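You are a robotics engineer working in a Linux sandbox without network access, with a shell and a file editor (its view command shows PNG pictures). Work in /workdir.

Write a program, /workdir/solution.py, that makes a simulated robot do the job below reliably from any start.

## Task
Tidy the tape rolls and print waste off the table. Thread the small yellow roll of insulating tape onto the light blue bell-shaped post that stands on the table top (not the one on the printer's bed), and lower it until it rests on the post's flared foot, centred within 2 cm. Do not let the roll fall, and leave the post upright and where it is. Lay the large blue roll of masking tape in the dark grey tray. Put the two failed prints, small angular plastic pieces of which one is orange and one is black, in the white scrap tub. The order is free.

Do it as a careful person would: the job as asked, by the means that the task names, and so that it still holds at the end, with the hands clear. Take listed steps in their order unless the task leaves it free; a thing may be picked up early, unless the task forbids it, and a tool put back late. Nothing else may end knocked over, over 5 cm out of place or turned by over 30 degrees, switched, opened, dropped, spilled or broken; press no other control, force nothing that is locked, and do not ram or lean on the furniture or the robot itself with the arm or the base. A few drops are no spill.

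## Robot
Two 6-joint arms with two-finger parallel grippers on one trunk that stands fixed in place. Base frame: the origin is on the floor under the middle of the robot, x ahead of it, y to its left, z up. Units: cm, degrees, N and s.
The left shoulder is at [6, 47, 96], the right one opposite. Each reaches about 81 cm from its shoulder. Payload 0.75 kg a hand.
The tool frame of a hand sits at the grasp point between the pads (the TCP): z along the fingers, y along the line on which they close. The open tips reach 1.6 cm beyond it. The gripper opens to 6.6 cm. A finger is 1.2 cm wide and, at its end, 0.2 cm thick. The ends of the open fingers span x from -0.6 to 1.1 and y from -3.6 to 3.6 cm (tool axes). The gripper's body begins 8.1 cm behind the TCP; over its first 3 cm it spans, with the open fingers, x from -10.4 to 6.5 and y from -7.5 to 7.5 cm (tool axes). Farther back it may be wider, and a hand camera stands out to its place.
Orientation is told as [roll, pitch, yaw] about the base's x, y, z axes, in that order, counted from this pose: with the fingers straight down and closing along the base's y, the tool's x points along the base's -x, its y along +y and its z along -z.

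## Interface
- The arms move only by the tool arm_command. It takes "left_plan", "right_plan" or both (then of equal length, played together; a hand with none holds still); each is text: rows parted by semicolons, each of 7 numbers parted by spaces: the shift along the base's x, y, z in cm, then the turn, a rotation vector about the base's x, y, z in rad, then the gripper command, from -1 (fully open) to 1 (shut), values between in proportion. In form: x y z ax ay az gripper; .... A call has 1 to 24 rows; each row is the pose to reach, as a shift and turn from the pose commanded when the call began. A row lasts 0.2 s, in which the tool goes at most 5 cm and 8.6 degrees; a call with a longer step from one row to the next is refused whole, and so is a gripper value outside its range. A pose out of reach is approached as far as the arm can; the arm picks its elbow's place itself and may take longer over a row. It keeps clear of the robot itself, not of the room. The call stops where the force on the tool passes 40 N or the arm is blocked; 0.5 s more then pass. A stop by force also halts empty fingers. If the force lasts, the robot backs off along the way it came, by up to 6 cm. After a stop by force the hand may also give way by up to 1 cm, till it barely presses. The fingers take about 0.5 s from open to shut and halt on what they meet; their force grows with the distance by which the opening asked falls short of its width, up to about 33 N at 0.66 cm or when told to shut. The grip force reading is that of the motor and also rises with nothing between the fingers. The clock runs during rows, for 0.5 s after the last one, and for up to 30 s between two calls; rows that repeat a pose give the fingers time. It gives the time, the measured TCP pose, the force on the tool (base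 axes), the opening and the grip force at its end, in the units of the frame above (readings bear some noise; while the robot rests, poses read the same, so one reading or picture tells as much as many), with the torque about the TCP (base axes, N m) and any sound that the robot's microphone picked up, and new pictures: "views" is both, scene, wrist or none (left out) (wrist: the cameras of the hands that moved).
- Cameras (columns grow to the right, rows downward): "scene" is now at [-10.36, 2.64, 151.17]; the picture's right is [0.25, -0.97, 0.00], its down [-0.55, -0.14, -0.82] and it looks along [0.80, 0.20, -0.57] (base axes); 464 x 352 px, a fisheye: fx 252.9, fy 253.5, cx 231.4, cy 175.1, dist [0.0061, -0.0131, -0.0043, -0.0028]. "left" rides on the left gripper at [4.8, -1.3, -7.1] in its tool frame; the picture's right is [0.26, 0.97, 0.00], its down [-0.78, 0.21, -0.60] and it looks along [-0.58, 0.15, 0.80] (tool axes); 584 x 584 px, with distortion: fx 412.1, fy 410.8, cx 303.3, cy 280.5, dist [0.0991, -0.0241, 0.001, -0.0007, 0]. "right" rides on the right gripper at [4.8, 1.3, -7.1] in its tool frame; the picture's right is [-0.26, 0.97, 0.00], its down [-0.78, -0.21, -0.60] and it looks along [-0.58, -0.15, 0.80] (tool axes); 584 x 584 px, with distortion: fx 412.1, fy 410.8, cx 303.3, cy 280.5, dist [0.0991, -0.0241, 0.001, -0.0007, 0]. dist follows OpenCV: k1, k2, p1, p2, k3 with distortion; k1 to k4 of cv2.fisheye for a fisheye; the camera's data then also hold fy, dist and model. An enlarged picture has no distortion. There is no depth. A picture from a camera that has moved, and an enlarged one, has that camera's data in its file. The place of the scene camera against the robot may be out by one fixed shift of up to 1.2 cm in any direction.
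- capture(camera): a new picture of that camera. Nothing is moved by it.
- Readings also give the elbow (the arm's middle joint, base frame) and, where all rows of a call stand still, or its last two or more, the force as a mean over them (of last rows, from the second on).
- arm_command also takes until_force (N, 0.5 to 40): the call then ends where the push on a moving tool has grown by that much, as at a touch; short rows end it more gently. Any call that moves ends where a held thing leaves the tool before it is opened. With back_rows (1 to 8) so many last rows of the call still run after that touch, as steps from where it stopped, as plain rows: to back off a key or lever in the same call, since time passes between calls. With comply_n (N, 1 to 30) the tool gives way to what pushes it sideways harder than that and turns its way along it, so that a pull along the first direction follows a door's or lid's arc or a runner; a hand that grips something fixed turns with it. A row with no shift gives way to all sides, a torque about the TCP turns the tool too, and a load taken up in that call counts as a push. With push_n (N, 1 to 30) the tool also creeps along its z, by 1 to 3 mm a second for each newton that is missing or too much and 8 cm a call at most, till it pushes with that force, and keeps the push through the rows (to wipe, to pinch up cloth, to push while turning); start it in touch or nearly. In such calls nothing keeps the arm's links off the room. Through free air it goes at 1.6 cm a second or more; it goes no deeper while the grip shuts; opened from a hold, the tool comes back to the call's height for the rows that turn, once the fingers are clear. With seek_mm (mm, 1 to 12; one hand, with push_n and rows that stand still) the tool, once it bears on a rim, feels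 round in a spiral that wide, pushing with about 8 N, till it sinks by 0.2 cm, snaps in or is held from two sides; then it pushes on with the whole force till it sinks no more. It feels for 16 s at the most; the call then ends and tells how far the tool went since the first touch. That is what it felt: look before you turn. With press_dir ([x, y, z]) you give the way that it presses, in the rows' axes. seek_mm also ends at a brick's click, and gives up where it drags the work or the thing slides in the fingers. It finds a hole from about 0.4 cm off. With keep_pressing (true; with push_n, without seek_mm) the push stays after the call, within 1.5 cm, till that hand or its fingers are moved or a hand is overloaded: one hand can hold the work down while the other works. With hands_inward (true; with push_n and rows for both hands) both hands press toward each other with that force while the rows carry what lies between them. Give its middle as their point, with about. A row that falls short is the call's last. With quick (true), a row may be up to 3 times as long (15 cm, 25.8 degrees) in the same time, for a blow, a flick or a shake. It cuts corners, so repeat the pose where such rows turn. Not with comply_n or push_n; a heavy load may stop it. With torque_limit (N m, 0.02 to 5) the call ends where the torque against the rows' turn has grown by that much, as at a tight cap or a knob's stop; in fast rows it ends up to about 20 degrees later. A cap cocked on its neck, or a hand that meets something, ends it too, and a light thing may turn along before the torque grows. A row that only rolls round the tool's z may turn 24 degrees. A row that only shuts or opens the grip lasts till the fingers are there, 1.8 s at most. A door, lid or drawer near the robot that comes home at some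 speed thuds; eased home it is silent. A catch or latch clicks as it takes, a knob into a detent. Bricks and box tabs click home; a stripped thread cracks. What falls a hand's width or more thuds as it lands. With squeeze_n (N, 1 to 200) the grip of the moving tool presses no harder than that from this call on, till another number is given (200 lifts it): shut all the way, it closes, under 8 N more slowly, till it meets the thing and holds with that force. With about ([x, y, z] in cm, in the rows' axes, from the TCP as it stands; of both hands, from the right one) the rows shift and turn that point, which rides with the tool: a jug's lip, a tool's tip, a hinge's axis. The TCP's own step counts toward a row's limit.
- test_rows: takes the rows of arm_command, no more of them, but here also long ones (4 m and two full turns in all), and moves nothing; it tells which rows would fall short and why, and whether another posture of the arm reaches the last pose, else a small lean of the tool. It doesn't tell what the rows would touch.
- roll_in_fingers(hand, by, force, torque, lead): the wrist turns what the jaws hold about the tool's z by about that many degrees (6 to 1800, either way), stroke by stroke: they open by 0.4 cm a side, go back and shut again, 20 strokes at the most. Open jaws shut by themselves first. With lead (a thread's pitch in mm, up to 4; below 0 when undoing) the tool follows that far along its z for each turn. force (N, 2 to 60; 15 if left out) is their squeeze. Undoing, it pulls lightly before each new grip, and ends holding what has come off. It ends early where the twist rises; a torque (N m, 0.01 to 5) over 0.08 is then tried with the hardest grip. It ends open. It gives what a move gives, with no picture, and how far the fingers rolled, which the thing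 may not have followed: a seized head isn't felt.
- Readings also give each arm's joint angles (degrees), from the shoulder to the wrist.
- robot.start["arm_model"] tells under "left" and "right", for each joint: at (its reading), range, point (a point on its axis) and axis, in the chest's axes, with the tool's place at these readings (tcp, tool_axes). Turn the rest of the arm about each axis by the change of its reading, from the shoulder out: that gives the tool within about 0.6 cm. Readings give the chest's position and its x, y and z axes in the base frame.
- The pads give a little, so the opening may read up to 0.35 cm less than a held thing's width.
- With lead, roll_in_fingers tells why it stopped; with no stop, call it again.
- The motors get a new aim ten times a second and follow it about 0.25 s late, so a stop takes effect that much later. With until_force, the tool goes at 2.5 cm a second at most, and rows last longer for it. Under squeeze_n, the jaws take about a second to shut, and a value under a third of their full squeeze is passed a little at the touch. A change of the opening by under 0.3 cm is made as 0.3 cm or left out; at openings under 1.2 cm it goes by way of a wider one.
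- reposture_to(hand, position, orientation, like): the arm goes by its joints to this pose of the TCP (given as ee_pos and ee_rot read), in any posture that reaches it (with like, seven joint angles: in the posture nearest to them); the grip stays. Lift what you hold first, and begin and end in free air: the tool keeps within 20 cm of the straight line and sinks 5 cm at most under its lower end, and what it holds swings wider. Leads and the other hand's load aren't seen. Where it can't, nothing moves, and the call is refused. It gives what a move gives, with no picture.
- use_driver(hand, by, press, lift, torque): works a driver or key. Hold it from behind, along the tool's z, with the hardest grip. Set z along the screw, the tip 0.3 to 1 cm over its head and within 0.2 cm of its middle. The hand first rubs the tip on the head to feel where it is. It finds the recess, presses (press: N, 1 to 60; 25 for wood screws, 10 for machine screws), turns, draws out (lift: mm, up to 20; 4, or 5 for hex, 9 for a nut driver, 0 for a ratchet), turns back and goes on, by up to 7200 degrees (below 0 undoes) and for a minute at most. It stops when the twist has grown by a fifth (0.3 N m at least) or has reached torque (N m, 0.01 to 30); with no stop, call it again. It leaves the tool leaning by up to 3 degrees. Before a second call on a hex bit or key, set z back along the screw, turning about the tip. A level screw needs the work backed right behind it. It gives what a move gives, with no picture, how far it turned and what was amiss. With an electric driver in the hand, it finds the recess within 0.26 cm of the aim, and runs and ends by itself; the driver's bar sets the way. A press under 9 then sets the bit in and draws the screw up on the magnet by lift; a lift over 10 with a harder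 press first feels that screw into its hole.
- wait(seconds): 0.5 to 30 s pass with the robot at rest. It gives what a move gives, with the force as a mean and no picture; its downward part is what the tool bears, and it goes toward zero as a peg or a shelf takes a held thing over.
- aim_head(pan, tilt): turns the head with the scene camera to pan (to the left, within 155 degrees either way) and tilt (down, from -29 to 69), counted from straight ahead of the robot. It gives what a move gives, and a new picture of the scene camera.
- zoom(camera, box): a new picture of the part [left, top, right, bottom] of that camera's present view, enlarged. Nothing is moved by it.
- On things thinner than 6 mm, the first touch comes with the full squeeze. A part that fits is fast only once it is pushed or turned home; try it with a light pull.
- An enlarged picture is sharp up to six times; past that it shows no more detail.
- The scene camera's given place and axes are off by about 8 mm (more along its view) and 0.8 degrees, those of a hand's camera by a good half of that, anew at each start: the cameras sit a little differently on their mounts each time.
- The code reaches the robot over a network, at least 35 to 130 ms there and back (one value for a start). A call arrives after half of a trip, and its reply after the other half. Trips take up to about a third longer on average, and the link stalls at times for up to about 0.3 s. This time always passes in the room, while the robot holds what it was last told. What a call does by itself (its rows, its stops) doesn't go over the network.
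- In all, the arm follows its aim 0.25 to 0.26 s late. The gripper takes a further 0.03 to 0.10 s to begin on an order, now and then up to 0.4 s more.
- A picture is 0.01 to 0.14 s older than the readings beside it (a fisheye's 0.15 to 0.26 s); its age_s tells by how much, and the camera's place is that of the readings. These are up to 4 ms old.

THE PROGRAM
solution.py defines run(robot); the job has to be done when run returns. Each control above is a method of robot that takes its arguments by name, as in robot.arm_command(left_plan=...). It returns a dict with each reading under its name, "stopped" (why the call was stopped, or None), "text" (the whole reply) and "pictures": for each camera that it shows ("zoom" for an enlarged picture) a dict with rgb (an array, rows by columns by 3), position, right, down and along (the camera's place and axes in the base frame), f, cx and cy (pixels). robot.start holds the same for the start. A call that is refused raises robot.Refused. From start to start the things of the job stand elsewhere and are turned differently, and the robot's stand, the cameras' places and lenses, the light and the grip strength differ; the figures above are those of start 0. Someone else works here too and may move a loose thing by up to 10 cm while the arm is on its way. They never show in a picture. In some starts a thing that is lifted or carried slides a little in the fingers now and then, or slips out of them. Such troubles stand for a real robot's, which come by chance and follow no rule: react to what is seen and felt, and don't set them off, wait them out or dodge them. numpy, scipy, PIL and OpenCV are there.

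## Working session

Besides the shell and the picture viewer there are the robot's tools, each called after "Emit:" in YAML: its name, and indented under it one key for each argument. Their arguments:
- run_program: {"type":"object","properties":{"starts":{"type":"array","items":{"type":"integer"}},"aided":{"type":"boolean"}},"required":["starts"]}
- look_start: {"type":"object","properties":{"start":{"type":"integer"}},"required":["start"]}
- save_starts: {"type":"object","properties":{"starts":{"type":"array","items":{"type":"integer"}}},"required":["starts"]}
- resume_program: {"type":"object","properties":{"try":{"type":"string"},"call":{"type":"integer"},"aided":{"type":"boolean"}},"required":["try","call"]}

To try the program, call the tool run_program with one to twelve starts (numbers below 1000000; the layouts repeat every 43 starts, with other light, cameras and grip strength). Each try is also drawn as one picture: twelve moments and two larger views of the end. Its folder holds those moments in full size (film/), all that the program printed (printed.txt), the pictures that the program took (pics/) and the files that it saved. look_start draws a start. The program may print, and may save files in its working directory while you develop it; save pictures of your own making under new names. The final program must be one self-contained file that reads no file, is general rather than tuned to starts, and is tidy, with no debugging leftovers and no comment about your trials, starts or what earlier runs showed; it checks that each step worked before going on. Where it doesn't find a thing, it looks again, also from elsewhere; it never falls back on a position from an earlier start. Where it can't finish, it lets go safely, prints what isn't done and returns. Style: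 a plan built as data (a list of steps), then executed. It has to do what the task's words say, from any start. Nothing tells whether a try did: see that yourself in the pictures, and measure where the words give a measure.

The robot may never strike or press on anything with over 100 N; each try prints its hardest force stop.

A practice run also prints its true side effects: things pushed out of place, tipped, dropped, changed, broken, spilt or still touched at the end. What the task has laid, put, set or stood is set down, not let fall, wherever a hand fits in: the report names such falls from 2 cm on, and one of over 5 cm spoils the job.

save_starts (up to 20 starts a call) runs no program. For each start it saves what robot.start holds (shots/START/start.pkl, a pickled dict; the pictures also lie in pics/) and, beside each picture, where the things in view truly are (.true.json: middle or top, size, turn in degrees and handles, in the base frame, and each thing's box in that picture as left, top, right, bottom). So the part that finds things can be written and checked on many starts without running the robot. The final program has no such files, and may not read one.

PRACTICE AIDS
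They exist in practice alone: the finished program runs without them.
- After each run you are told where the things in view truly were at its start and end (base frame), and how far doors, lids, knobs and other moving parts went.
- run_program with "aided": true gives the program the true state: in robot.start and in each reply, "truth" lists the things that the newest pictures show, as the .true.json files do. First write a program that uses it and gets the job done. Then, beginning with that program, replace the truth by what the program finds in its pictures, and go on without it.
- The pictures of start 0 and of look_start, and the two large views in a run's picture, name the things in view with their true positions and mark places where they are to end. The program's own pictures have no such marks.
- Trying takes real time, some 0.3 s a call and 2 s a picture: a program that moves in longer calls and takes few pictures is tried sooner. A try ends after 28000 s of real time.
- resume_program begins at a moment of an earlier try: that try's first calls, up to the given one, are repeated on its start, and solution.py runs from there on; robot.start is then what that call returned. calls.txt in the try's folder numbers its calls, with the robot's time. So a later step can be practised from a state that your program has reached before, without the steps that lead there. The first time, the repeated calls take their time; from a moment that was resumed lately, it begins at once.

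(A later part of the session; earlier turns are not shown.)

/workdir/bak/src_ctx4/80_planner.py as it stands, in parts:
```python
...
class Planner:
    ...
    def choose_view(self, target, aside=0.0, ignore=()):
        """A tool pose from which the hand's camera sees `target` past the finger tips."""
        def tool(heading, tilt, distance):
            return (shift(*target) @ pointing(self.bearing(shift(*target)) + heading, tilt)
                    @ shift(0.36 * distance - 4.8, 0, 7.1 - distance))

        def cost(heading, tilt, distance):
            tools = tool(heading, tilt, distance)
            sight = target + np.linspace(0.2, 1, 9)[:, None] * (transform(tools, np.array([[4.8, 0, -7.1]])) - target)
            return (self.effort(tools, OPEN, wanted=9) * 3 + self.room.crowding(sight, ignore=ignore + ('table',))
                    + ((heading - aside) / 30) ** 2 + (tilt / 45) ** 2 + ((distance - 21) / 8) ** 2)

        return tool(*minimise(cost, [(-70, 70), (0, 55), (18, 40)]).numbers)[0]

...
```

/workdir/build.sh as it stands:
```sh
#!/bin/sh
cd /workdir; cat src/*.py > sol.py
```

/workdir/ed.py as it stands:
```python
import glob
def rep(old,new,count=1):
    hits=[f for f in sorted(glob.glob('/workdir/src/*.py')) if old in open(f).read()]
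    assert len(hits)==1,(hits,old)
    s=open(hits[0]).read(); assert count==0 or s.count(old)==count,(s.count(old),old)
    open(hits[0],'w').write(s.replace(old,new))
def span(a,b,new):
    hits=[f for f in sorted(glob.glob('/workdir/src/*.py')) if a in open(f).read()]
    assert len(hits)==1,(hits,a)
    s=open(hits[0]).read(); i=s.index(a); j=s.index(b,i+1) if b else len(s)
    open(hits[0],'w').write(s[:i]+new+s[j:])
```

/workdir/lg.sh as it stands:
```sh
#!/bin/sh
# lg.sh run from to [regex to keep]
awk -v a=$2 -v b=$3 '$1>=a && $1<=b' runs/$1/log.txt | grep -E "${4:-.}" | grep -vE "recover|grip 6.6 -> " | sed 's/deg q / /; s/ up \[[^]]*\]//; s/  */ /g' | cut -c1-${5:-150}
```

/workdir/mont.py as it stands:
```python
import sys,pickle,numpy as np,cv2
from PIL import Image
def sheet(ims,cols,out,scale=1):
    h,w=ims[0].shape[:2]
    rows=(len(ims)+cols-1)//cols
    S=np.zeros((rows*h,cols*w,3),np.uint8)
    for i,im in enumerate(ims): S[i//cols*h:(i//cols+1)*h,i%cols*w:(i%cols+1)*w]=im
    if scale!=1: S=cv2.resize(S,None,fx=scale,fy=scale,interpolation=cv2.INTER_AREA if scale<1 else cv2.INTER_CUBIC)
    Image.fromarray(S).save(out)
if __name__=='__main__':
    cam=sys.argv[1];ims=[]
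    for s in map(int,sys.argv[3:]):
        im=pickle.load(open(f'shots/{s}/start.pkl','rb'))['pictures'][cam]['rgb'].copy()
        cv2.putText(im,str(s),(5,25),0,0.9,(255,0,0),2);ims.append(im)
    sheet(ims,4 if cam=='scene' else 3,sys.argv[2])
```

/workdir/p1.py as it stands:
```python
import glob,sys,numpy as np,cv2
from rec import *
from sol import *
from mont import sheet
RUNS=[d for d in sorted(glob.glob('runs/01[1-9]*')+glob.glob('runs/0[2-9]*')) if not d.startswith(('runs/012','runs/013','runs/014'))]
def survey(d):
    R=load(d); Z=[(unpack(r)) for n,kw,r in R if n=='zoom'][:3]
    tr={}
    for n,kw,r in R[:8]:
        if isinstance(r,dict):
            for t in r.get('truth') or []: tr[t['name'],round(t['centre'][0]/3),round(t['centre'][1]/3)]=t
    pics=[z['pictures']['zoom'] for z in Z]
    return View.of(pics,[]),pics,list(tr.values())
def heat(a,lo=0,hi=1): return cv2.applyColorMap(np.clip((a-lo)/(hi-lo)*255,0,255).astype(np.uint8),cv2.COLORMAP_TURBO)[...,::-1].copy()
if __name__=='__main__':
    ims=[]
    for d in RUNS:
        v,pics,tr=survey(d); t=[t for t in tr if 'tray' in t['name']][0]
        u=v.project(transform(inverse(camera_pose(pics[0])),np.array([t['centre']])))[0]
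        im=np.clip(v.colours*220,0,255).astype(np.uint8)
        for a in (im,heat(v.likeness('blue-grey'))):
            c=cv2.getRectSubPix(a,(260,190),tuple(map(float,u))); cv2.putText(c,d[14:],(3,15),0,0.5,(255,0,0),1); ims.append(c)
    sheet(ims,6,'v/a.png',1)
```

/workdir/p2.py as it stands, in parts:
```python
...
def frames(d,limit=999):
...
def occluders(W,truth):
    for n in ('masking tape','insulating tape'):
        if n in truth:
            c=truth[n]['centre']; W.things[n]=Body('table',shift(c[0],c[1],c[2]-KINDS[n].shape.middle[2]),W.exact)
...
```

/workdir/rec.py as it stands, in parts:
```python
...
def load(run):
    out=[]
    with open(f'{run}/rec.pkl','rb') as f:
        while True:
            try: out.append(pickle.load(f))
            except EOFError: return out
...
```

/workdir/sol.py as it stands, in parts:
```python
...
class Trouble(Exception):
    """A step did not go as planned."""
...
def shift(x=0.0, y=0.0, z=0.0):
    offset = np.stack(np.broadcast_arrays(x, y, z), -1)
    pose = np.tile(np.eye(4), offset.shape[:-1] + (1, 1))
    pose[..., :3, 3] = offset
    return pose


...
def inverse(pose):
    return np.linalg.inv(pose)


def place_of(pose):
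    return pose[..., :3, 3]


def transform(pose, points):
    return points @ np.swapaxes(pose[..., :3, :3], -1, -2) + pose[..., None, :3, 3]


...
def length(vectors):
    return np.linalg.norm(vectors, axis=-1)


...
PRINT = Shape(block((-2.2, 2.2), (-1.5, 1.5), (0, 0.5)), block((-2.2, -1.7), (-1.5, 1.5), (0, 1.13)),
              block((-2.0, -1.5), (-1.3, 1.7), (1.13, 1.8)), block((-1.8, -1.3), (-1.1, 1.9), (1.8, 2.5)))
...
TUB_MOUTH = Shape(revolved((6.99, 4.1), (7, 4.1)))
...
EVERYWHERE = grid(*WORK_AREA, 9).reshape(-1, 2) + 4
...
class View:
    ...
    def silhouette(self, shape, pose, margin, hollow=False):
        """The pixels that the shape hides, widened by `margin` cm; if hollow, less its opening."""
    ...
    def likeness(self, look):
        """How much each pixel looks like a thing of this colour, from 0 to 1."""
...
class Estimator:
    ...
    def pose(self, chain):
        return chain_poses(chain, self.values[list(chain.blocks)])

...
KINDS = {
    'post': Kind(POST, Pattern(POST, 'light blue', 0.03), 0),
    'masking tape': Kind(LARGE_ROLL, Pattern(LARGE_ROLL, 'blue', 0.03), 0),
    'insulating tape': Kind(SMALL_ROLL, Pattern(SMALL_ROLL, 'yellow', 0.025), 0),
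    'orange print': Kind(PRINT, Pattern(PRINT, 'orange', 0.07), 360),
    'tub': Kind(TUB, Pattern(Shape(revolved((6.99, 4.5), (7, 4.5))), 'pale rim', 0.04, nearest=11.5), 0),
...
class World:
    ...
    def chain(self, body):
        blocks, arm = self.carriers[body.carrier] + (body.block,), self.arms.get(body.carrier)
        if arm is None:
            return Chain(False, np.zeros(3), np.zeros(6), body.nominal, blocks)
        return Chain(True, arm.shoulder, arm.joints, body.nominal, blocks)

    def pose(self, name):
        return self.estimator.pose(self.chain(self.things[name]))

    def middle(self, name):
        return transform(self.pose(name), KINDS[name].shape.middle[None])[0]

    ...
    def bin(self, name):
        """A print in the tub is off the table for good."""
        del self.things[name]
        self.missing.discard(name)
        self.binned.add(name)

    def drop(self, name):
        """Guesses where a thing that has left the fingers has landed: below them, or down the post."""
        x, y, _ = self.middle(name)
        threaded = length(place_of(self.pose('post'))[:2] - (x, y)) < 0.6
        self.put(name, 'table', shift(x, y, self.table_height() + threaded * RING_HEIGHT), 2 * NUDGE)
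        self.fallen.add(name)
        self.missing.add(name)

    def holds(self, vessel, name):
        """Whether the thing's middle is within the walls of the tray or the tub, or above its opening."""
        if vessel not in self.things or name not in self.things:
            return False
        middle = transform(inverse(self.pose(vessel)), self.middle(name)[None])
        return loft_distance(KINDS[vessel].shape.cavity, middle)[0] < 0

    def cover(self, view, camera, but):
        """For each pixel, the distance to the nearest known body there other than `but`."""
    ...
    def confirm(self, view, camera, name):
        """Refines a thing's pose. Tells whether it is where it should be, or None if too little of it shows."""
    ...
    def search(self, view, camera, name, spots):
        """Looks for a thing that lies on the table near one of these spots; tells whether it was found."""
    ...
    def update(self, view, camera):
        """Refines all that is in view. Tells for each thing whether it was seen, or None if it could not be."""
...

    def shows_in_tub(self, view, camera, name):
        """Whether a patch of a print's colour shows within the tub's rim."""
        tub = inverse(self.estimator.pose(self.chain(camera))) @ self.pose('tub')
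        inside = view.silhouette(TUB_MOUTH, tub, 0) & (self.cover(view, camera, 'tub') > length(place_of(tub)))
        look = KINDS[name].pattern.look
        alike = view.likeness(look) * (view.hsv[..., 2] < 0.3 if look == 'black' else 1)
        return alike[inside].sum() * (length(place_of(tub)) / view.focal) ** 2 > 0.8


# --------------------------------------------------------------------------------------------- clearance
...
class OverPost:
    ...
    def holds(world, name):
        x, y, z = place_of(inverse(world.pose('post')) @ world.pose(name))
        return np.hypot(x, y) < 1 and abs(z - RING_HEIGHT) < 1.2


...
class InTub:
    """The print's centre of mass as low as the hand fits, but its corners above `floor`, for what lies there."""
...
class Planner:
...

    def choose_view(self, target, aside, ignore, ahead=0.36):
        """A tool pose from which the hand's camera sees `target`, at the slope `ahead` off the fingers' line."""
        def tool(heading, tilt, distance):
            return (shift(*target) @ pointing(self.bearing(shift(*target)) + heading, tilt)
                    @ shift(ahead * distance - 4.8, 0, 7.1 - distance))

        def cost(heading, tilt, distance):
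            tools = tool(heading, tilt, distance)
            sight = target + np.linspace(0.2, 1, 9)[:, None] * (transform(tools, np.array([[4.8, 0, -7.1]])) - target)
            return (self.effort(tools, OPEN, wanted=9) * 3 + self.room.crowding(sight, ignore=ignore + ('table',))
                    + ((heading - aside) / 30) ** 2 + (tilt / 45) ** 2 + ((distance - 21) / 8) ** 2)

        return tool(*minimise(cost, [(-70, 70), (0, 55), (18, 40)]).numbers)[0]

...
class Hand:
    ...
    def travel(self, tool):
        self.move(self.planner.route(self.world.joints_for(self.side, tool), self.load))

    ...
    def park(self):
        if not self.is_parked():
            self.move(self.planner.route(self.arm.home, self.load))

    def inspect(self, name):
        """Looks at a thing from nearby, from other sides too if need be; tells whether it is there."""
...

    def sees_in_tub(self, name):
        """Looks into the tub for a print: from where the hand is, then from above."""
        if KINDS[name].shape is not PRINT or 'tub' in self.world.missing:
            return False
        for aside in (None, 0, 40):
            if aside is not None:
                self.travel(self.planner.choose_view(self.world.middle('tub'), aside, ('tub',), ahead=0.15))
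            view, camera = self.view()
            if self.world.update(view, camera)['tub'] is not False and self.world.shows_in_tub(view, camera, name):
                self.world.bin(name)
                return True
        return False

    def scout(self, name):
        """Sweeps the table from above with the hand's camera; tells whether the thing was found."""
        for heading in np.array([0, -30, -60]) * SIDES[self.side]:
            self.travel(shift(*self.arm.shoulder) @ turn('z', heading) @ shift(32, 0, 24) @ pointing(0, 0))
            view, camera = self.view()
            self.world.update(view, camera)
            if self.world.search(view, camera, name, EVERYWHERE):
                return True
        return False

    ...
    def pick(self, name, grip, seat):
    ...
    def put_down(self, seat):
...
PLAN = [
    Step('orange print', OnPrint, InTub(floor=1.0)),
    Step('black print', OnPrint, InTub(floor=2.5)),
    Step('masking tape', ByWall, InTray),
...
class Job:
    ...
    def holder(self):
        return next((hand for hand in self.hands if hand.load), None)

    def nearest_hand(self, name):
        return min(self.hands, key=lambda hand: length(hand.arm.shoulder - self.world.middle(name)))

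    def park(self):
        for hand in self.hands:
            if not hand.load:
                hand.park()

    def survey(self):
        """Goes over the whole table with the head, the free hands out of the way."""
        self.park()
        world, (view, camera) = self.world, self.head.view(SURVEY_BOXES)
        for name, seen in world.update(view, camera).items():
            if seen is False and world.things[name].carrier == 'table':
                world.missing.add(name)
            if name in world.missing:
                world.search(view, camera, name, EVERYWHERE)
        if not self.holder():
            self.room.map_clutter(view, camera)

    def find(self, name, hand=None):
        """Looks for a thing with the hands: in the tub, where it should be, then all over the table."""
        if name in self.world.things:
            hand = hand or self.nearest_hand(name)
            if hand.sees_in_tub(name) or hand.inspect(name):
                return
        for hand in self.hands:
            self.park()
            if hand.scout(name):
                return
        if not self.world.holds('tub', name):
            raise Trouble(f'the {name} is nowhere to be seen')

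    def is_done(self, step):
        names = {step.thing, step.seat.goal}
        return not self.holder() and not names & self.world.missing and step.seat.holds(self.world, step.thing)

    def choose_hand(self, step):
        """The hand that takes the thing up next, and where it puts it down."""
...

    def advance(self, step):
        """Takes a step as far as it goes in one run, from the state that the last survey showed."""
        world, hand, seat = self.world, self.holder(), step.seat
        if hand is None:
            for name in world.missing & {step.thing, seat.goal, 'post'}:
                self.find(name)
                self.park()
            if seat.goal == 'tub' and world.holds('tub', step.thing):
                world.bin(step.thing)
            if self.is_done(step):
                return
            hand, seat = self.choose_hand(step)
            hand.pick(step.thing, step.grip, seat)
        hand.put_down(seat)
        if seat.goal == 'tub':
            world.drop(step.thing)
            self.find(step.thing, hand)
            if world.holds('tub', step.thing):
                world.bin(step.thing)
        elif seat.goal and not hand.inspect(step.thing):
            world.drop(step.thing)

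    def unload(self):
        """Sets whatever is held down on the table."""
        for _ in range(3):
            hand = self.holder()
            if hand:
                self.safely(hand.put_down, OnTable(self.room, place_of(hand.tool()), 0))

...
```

View /workdir/runs/017_start274/film.png

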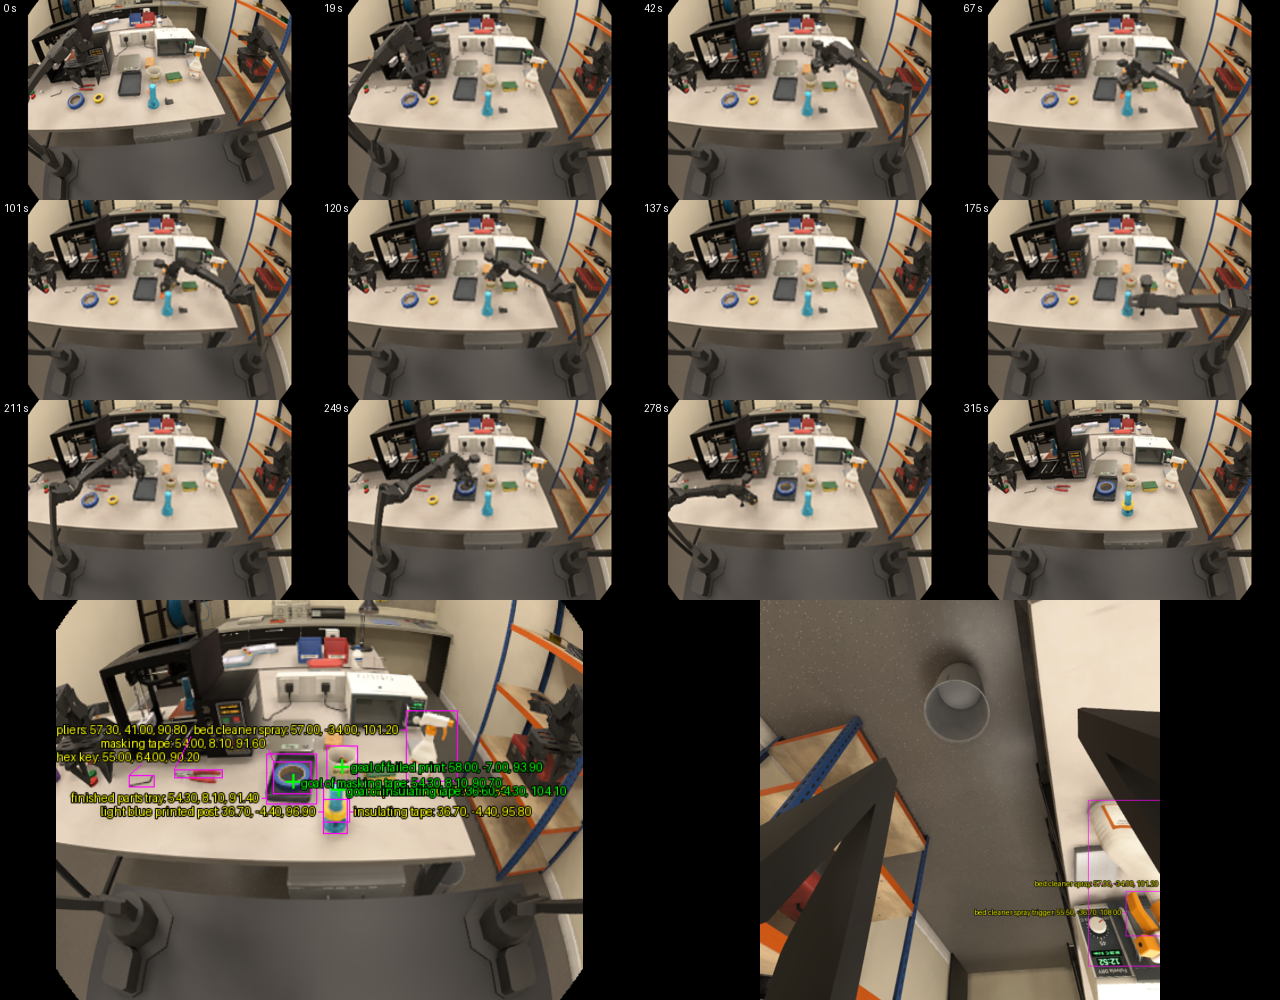

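```bash
cd /workdir && grep -E "in tub" runs/017_start292/log.txt runs/017_start261/log.txt | awk '{printf "%s ", $2}'; echo; ./lg.sh 017_start261 70 80 . 150; ./lg.sh 017_start274 20 45 "grip|TROUB|search|advance|grasp|placing" 130; python - <<'E'
import cv2,re,numpy as np
from mont import sheet
ims=[]
for d in ('017_start292','017_start261'):
    for l in open(f'runs/{d}/log.txt'):
        if 'in tub' in l:
            n=int(l.split()[0]); im=np.ascontiguousarray(cv2.resize(cv2.imread(f'runs/{d}/looks/{n:03d}.jpg'),(400,400))[...,::-1]); cv2.putText(im,f'{d[9:]}:{n} {l.split()[3]} {l.split()[-1]}',(10,390),0,0.7,(255,0,0),2); ims.append(im)
sheet(ims[:8],4,'v/a.png')
E
```

```text
33 35 37 70 72 74 33 35 37 70 
 70 search black print False 0.71 
 70 look r fing+0.98/1 tub+0.93/4 tray+1.00/1 blac NO0.31/5 blac NO0.21/10
 70 in tub black print True
 74 look h post+1.00/1 mask+1.00/1 insu+0.96/20 tub+1.00/1 tray+1.00/1
 74 advance masking tape
 74 grasp left masking tape 133.4 [-87.6 48.0 0.0]
 74 grasp right masking tape 160.5 [17.0 48.0 0.0]
 74 grasp left masking tape 0.4 [0.9 20.1 -0.5]
 74 grasp right masking tape 160.4 [17.1 48.0 0.1]
 74 grasp left masking tape 134.2 [14.2 48.0 0.4]
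 74 grasp left masking tape 1.4 [-6.5 0.1 -0.7]
 74 grasp right masking tape 161.1 [16.5 48.0 0.6]
 74 grasp right masking tape 0.8 [24.7 21.6 0.7]
 74 inspect left masking tape
 75 travel l [39.0 23.1 105.4] err [0.11 -0.08 0.02] 0.3 [-36 21 68 -0 91 -0] w 6.61
 76 look l fing+1.00/4 mask+1.00/5 tray+1.00/2
 76 grasp left masking tape 1.4 [0.6 0.3 0.6]
 77 travel l [44.1 25.2 96.5] err [0.18 -0.07 0.08] 0.4 [-28 28 74 -5 78 3] w 6.61
 78 look l fing+1.00/1 mask NO0.01/0
 78 TROUBLE the masking tape is out of sight
 20 grip 2.8 -> 2.81
 23 grip 0.0 -> 1.61
 24 TROUBLE the orange print has left the fingers
 31 advance orange print
 31 grasp left orange print 12.5 [2.8 40.4 0.1]
 31 grasp right orange print 4.5 [0.5 26.2 0.6]
 31 grasp left orange print 4.3 [2.4 40.4 -1.2]
 31 grasp right orange print 3.5 [0.5 26.3 -0.5]
 31 grasp left orange print 11.2 [0.0 27.8 -0.9]
 31 grasp left orange print 2.3 [2.9 40.4 -0.0]
 31 grasp right orange print 5.0 [0.6 26.2 1.3]
 31 grasp right orange print 7.7 [3.4 25.9 1.4]
 35 search orange print True 1.00 [48.9 -1.8 89.6] yaw 160
 35 grasp right orange print 5.1 [2.7 25.4 0.0]
 38 grip 2.8 -> 2.76
 41 grip 0.0 -> 1.66
 43 placing right orange print 4.3 [1.1 0.3 4.1 -4.3 34.7 -13.4 0.4]
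```

View /workdir/v/a.png

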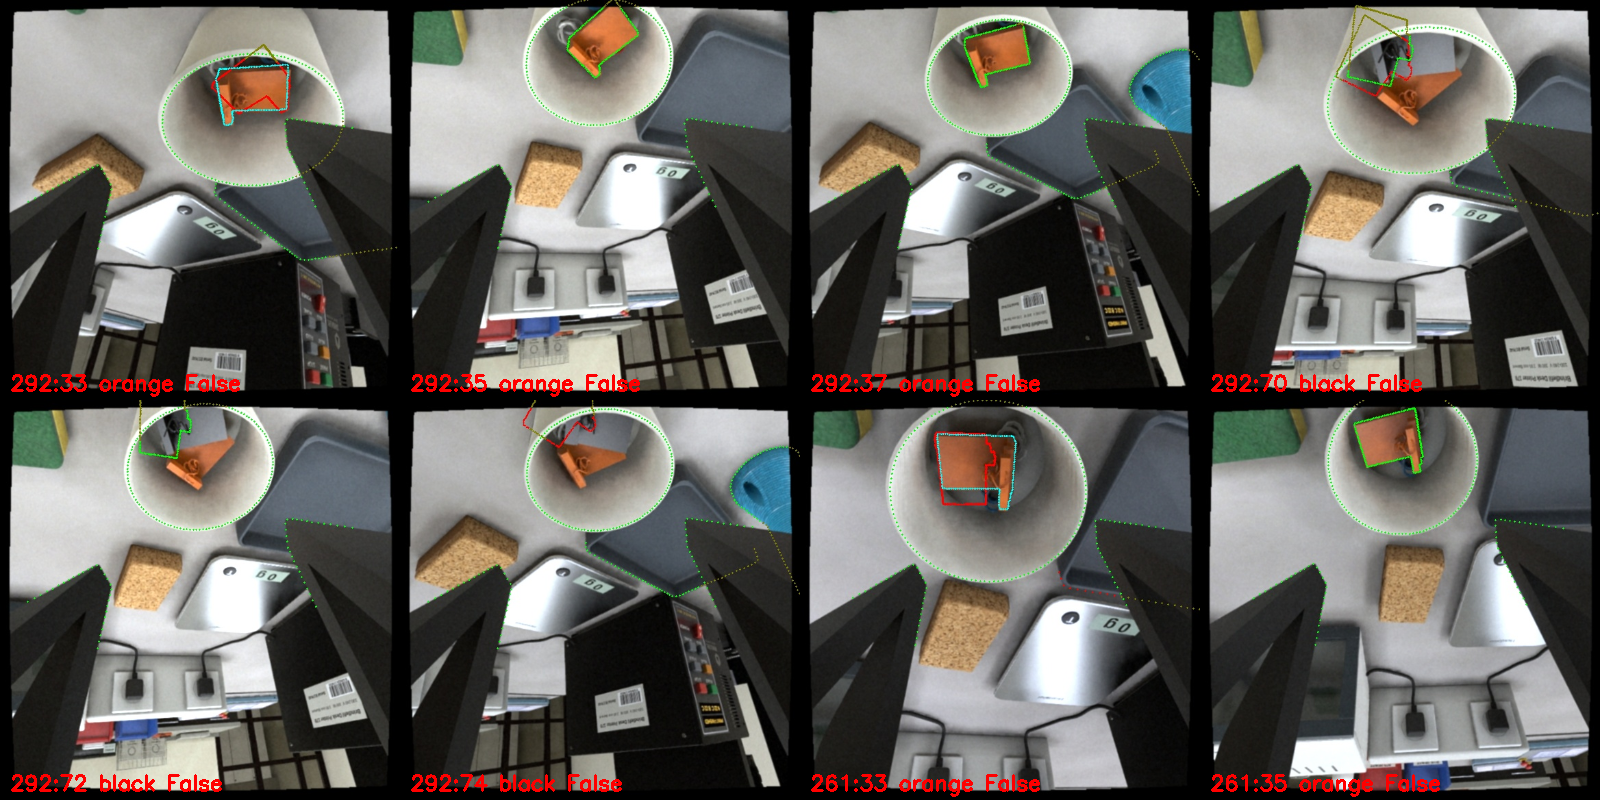

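```bash
cd /workdir && python - <<'E'
import rec,glob
for d in sorted(glob.glob('runs/01[57]*')):
    L=rec.load(d); seen={}; first=None
    for i,(n,k,r) in enumerate(L):
        for t in (r.get('truth') or []) if isinstance(r,dict) else []:
            if 'curl' in t['name']: seen.setdefault((round(t['centre'][0]),round(t['centre'][1])),(i,t['centre'],t['size'],t['foot_top_z']))
            if t['name']=='scrap tub': tub=t['centre']
    print(d,tub,list(seen.values())[:3])
    prev=None
    for l in open(d+'/log.txt'):
        if 'placing' in l and 'print' in l: print('  ',l.strip())
    out=[]
    for i,(n,k,r) in enumerate(L[:100]):
        ps=[t for t in (r.get('truth') or [] if isinstance(r,dict) else []) if t['name']=='failed print' and abs(t['centre'][0]-tub[0])+abs(t['centre'][1]-tub[1])<5]
        s=sorted((t['centre'][2],t['foot_top_z'][0]) for t in ps)
        if s and s!=prev: out.append(f'{i}:{s}'); prev=s
    print('  ',' '.join(out)[:600].replace(', ',','))
E
```

```text
runs/015_start44 [51.8, -1.2, 93.5] [(8, [50.7, 0.2, 91.1], [1.9, 1.9, 1.4], [90.4, 91.7]), (8, [53.6, -1.4, 91.1], [1.9, 1.9, 1.4], [90.4, 91.7]), (64, [50.9, 0.6, 91.1], [1.9, 1.9, 1.4], [90.4, 91.8])]
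   18 placing right orange print 2.8 [0.5 1.2 3.4 6.4 32.7 14.5 0.5]
   49 placing right black print 2.8 [0.3 0.3 3.6 3.2 31.7 5.3 0.4]
   19:[(100.9,99.1)] 22:[(98.3,96.5)] 24:[(96.0,94.2)] 26:[(93.9,92.2)] 27:[(94.0,92.2)] 28:[(93.0,91.7)] 50:[(93.0,91.7),(100.7,99.1)] 53:[(93.0,91.7),(98.4,96.7)] 55:[(93.0,91.7),(95.9,94.2)] 57:[(93.1,91.4),(95.1,93.5)] 59:[(93.0,91.7),(93.3,91.5)]
runs/017_start261 [58.1, -32.0, 93.5] [(0, [59.6, -31.1, 91.1], [1.9, 1.9, 1.4], [90.4, 91.7]), (8, [56.3, -31.1, 91.1], [1.9, 1.9, 1.4], [90.4, 91.7]), (8, [58.0, -33.9, 91.1], [1.9, 1.9, 1.4], [90.4, 91.7])]
   18 placing right orange print 0.3 [0.2 -0.0 1.8 23.2 8.6 8.1 0.2]
   55 placing right black print 1.9 [-0.5 0.4 3.2 29.6 4.7 17.1 0.3]
   19:[(100.5,99.2)] 22:[(97.6,96.3)] 24:[(94.8,93.5)] 26:[(93.0,91.7)] 56:[(93.0,91.7),(100.4,99.1)] 59:[(93.0,91.7),(97.8,96.5)] 61:[(93.0,91.7),(95.6,94.3)] 63:[(93.0,91.7),(95.5,94.1)] 65:[(93.0,91.7),(95.2,93.3)] 66:[(92.9,90.4),(93.0,91.7)]
runs/017_start273 [62.3, 4.2, 93.5] [(18, [62.3, 2.3, 91.1], [1.9, 1.9, 1.4], [90.4, 91.7]), (30, [63.9, 5.2, 91.1], [1.9, 1.9, 1.4], [90.4, 91.7]), (43, [65.0, 4.2, 91.1], [1.9, 1.9, 1.4], [90.4, 91.8])]
   28 placing left orange print 6.0 [0.9 -0.3 4.7 4.8 45.7 4.8 0.4]
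   59 placing left black print 5.9 [0.6 -0.3 4.7 3.7 45.1 4.7 0.2]
   29:[(101.4,99.4)] 32:[(99.1,97.1)] 34:[(97.0,95.0)] 35:[(97.1,95.0)] 36:[(95.4,93.3)] 38:[(91.7,90.3)] 60:[(91.7,90.3),(101.0,99.3)] 61:[(91.7,90.3),(100.9,99.2)] 63:[(91.7,90.3),(98.9,97.2)] 64:[(91.7,90.3),(98.8,97.2)] 65:[(91.7,90.3),(96.9,95.2)] 67:[(91.7,90.3),(95.4,93.8)] 69:[(91.7,90.4),(92.8,90.6)]
runs/017_start274 [58.0, -7.0, 93.5] [(15, [59.6, -6.0, 91.1], [1.9, 1.9, 1.4], [90.4, 91.7]), (45, [56.3, -6.1, 91.1], [1.9, 1.9, 1.4], [90.4, 91.7]), (77, [58.0, -8.9, 91.1], [1.9, 1.9, 1.4], [90.4, 91.8])]
   43 placing right orange print 4.3 [1.1 0.3 4.1 -4.3 34.7 -13.4 0.4]
   75 placing right black print 3.6 [0.6 1.1 3.9 5.8 37.6 15.1 0.4]
   44:[(100.6,98.8)] 47:[(98.6,96.9)] 49:[(96.5,94.8)] 51:[(94.7,93.0)] 53:[(93.0,91.7)] 76:[(93.0,91.7),(100.6,99.0)] 79:[(93.0,91.7),(98.5,96.8)] 81:[(93.0,91.7),(96.4,94.7)] 83:[(93.1,91.6),(95.2,93.5)] 85:[(93.0,91.6),(93.8,91.7)]
runs/017_start292 [58.9, -15.2, 93.5] [(8, [60.0, -16.8, 91.1], [1.9, 1.9, 1.4], [90.4, 91.7]), (8, [59.7, -13.5, 91.1], [1.9, 1.9, 1.4], [90.4, 91.7]), (20, [57.0, -15.4, 91.1], [1.9, 1.9, 1.4], [90.4, 91.7])]
   18 placing right orange print 1.1 [0.7 0.4 2.6 -2.4 20.6 -33.9 0.5]
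   55 placing right black print 2.4 [0.3 0.1 3.4 -5.7 20.5 -10.5 0.4]
   19:[(100.3,98.9)] 22:[(97.6,96.1)] 24:[(95.5,93.9)] 26:[(93.1,91.6)] 28:[(93.0,91.7)] 56:[(93.0,91.7),(100.7,99.2)] 59:[(93.0,91.7),(98.1,96.6)] 61:[(93.0,91.7),(95.9,94.4)] 63:[(93.0,91.7),(95.3,93.7)] 65:[(93.0,91.5),(93.3,91.3)]
```

```bash
cd /workdir && python - <<'E'
from ed import *
rep("InTub(floor=1.0)","InTub(floor=1.9)"); rep("InTub(floor=2.5)","InTub(floor=3.2)")
span("    def shows_in_tub(",None,'''    def shows_in_tub(self, view, camera, name):
        """Whether a patch of a print's colour shows within the tub's rim."""
        tub = inverse(self.estimator.pose(self.chain(camera))) @ self.pose('tub')
        distance = length(transform(tub, TUB_MOUTH.corners)).min()
        inside = view.silhouette(TUB_MOUTH, tub, 0) & (self.cover(view, camera, 'tub') > distance)
        look = KINDS[name].pattern.look
        alike = view.likeness(look) * (view.colours[..., 2] > view.colours[..., 0] if look == 'black' else 1)
        return alike[inside].sum() * (length(place_of(tub)) / view.focal) ** 2 > 3
''')
rep('''        """A print in the tub is off the table for good."""
        del self.things[name]
        self.missing.discard(name)
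''','''        """Takes a print for being in the tub. It counts as missing until a survey has not found it elsewhere."""
        del self.things[name]
        self.missing.add(name)
''')
rep("""            if name in world.missing:
                world.search(view, camera, name, EVERYWHERE)
""","""            if name in world.missing and world.search(view, camera, name, EVERYWHERE):
                world.binned.discard(name)
        world.missing -= world.binned
""")
span("    def sees_in_tub(self, name):","    def scout",'''    def sees_in_tub(self, name):
        """Looks into the tub for a print: from where the hand is, then from above."""
        for aside in (None, 0, 40):
            if aside is not None:
                self.travel(self.planner.choose_view(self.world.middle('tub'), aside, ('tub',)))
            view, camera = self.view()
            if self.world.update(view, camera)['tub'] is not False and self.world.shows_in_tub(view, camera, name):
                return True
        return False

''')
rep("def choose_view(self, target, aside, ignore, ahead=0.36):","def choose_view(self, target, aside, ignore):")
rep('''"""A tool pose from which the hand's camera sees `target`, at the slope `ahead` off the fingers' line."""''','''"""A tool pose from which the hand's camera sees `target` past the finger tips."""''')
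rep("shift(ahead * distance - 4.8","shift(0.36 * distance - 4.8")
span("    def find(self, name, hand=None):","    def is_done",'''    def find(self, name):
        """Looks with the hands for a thing that the head does not find: where it was, all over, then in the tub."""
        world = self.world
        if name in world.things and self.nearest_hand(name).inspect(name):
            return
        for hand in self.hands:
            self.park()
            if hand.scout(name):
                return
        if name in world.things and KINDS[name].shape is PRINT and 'tub' not in world.missing:
            self.park()
            if self.nearest_hand('tub').sees_in_tub(name) or world.holds('tub', name):
                return world.bin(name)
        raise Trouble(f'the {name} is nowhere to be seen')

''')
span("    def advance(self, step):","    def unload",'''    def advance(self, step):
        """Takes a step as far as it goes in one run, from the state that the last survey showed."""
        world, hand, (name, grip, seat) = self.world, self.holder(), step
        if hand is None:
            for sought in world.missing & {name, seat.goal, 'post'} - world.binned:
                self.find(sought)
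                self.park()
            if seat.goal == 'tub' and world.holds('tub', name):
                world.bin(name)
            if name in world.binned or self.is_done(step):
                return
            hand, seat = self.choose_hand(step)
            hand.pick(name, grip, seat)
        hand.put_down(seat)
        if seat.goal == 'tub':
            world.drop(name)
            if hand.sees_in_tub(name):
                world.bin(name)
        elif seat.goal and not hand.inspect(name):
            world.drop(name)

''')
E
./build.sh
cat > p7.py <<'E'
# black/orange area inside the tub's mouth in the recorded wrist views, against what is truly in it
from p2 import *
for d in [r for r in RUNS if r[5:8] in('015','017')][int(sys.argv[1])::2]:
    first=True; o=[]
    for i,W,v,cam,truth,prints in frames(d,90):
        occluders(W,truth); W.estimator.time+=1
        if cam.carrier!='head' and W.arms[cam.carrier].width>6.5: W.confirm(v,cam,'fingers')
        for n in ('post','tray','tub'): ok=W.search(v,cam,n,EVERYWHERE) if first else W.confirm(v,cam,n)
        first=False
        if ok and cam.carrier!='head' and W.arms[cam.carrier].width>6.5:
            tub=inverse(W.estimator.pose(W.chain(cam)))@W.pose('tub'); dist=length(transform(tub,TUB_MOUTH.corners)).min(); ins=v.silhouette(TUB_MOUTH,tub,0)&(W.cover(v,cam,'tub')>dist); k=(length(place_of(tub))/v.focal)**2
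            bl=(v.colours[...,2]-v.colours[...,0])/(v.hsv[...,2]+0.1)
            n=sum(length(np.subtract(p['centre'],truth['tub']['centre']))<4 for p in prints)
            o.append(f"{i}[{n}] o{v.likeness('orange')[ins].sum()*k:.1f} b"+'/'.join(f"{(v.likeness('black')*(bl>t))[ins].sum()*k:.1f}" for t in (0,0.03,0.06)))
    print(d[9:],' | '.join(o))
E
export OMP_NUM_THREADS=1 OPENBLAS_NUM_THREADS=1; (python p7.py 0 > /tmp/a.txt & python p7.py 1 > /tmp/b.txt; wait); cat /tmp/a.txt /tmp/b.txt
```

```text
start44 8[0] o0.1 b0.6/0.5/0.5 | 10[0] o0.0 b0.0/0.0/0.0 | 33[1] o20.9 b0.1/0.1/0.1 | 39[1] o12.5 b0.0/0.0/0.0 | 41[1] o1.6 b0.0/0.0/0.0 | 43[1] o0.0 b0.0/0.0/0.0 | 64[2] o16.0 b9.4/8.3/1.5
start273 8[0] o0.0 b0.0/0.0/0.0 | 10[0] o0.0 b0.0/0.0/0.0 | 18[0] o0.0 b0.0/0.0/0.0 | 22[0] o0.0 b0.0/0.0/0.0 | 43[1] o1.1 b0.6/0.4/0.4 | 49[1] o0.5 b0.1/0.1/0.0 | 74[2] o0.1 b0.6/0.2/0.2
start292 8[0] o0.0 b0.2/0.0/0.0 | 33[1] o20.0 b0.1/0.1/0.1 | 35[1] o23.8 b0.2/0.1/0.1 | 37[1] o21.4 b0.1/0.1/0.1 | 39[1] o17.3 b0.0/0.0/0.0 | 45[1] o17.4 b0.0/0.0/0.0 | 47[1] o2.9 b0.0/0.0/0.0 | 49[1] o0.0 b0.0/0.0/0.0 | 70[2] o13.7 b5.2/4.5/2.0 | 72[2] o15.2 b7.2/5.9/2.3 | 74[2] o14.0 b10.4/9.5/5.4 | 76[2] o0.0 b0.0/0.0/0.0 | 78[2] o0.1 b0.0/0.0/0.0 | 80[2] o0.0 b0.0/0.0/0.0 | 87[2] o3.0 b0.0/0.0/0.0
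start261 8[0] o0.0 b6.4/2.0/1.4 | 10[0] o0.0 b0.0/0.0/0.0 | 12[0] o0.0 b0.0/0.0/0.0 | 33[1] o24.3 b5.6/1.0/0.6 | 35[1] o25.4 b8.3/1.4/0.7 | 37[1] o24.9 b4.3/1.3/1.0 | 39[1] o18.3 b2.8/0.7/0.6 | 45[1] o20.3 b4.0/0.7/0.5 | 47[1] o1.4 b0.3/0.3/0.2 | 70[2] o15.3 b7.9/2.1/0.1
start274 12[0] o0.0 b0.0/0.0/0.0 | 15[0] o0.0 b2.0/1.7/1.4 | 17[0] o0.0 b0.0/0.0/0.0 | 19[0] o0.0 b0.0/0.0/0.0 | 33[0] o0.0 b1.9/1.6/1.4 | 35[0] o0.0 b1.7/1.5/1.4 | 58[1] o14.9 b0.0/0.0/0.0 | 65[1] o14.4 b0.0/0.0/0.0 | 67[1] o0.9 b0.0/0.0/0.0 | 69[1] o0.0 b0.0/0.0/0.0
```

```bash
cd /workdir && python - <<'E'
from ed import *
rep("(view.colours[..., 2] > view.colours[..., 0] if look == 'black' else 1)","(view.colours[..., 2] > 1.03 * view.colours[..., 0] if look == 'black' else 1)")
rep("""            if hand.sees_in_tub(name):
                world.bin(name)
""","""            if hand.sees_in_tub(name) or world.holds('tub', name):
                world.bin(name)
""")
E
./build.sh; python -c "import sol"
```

```text
(no output)
```

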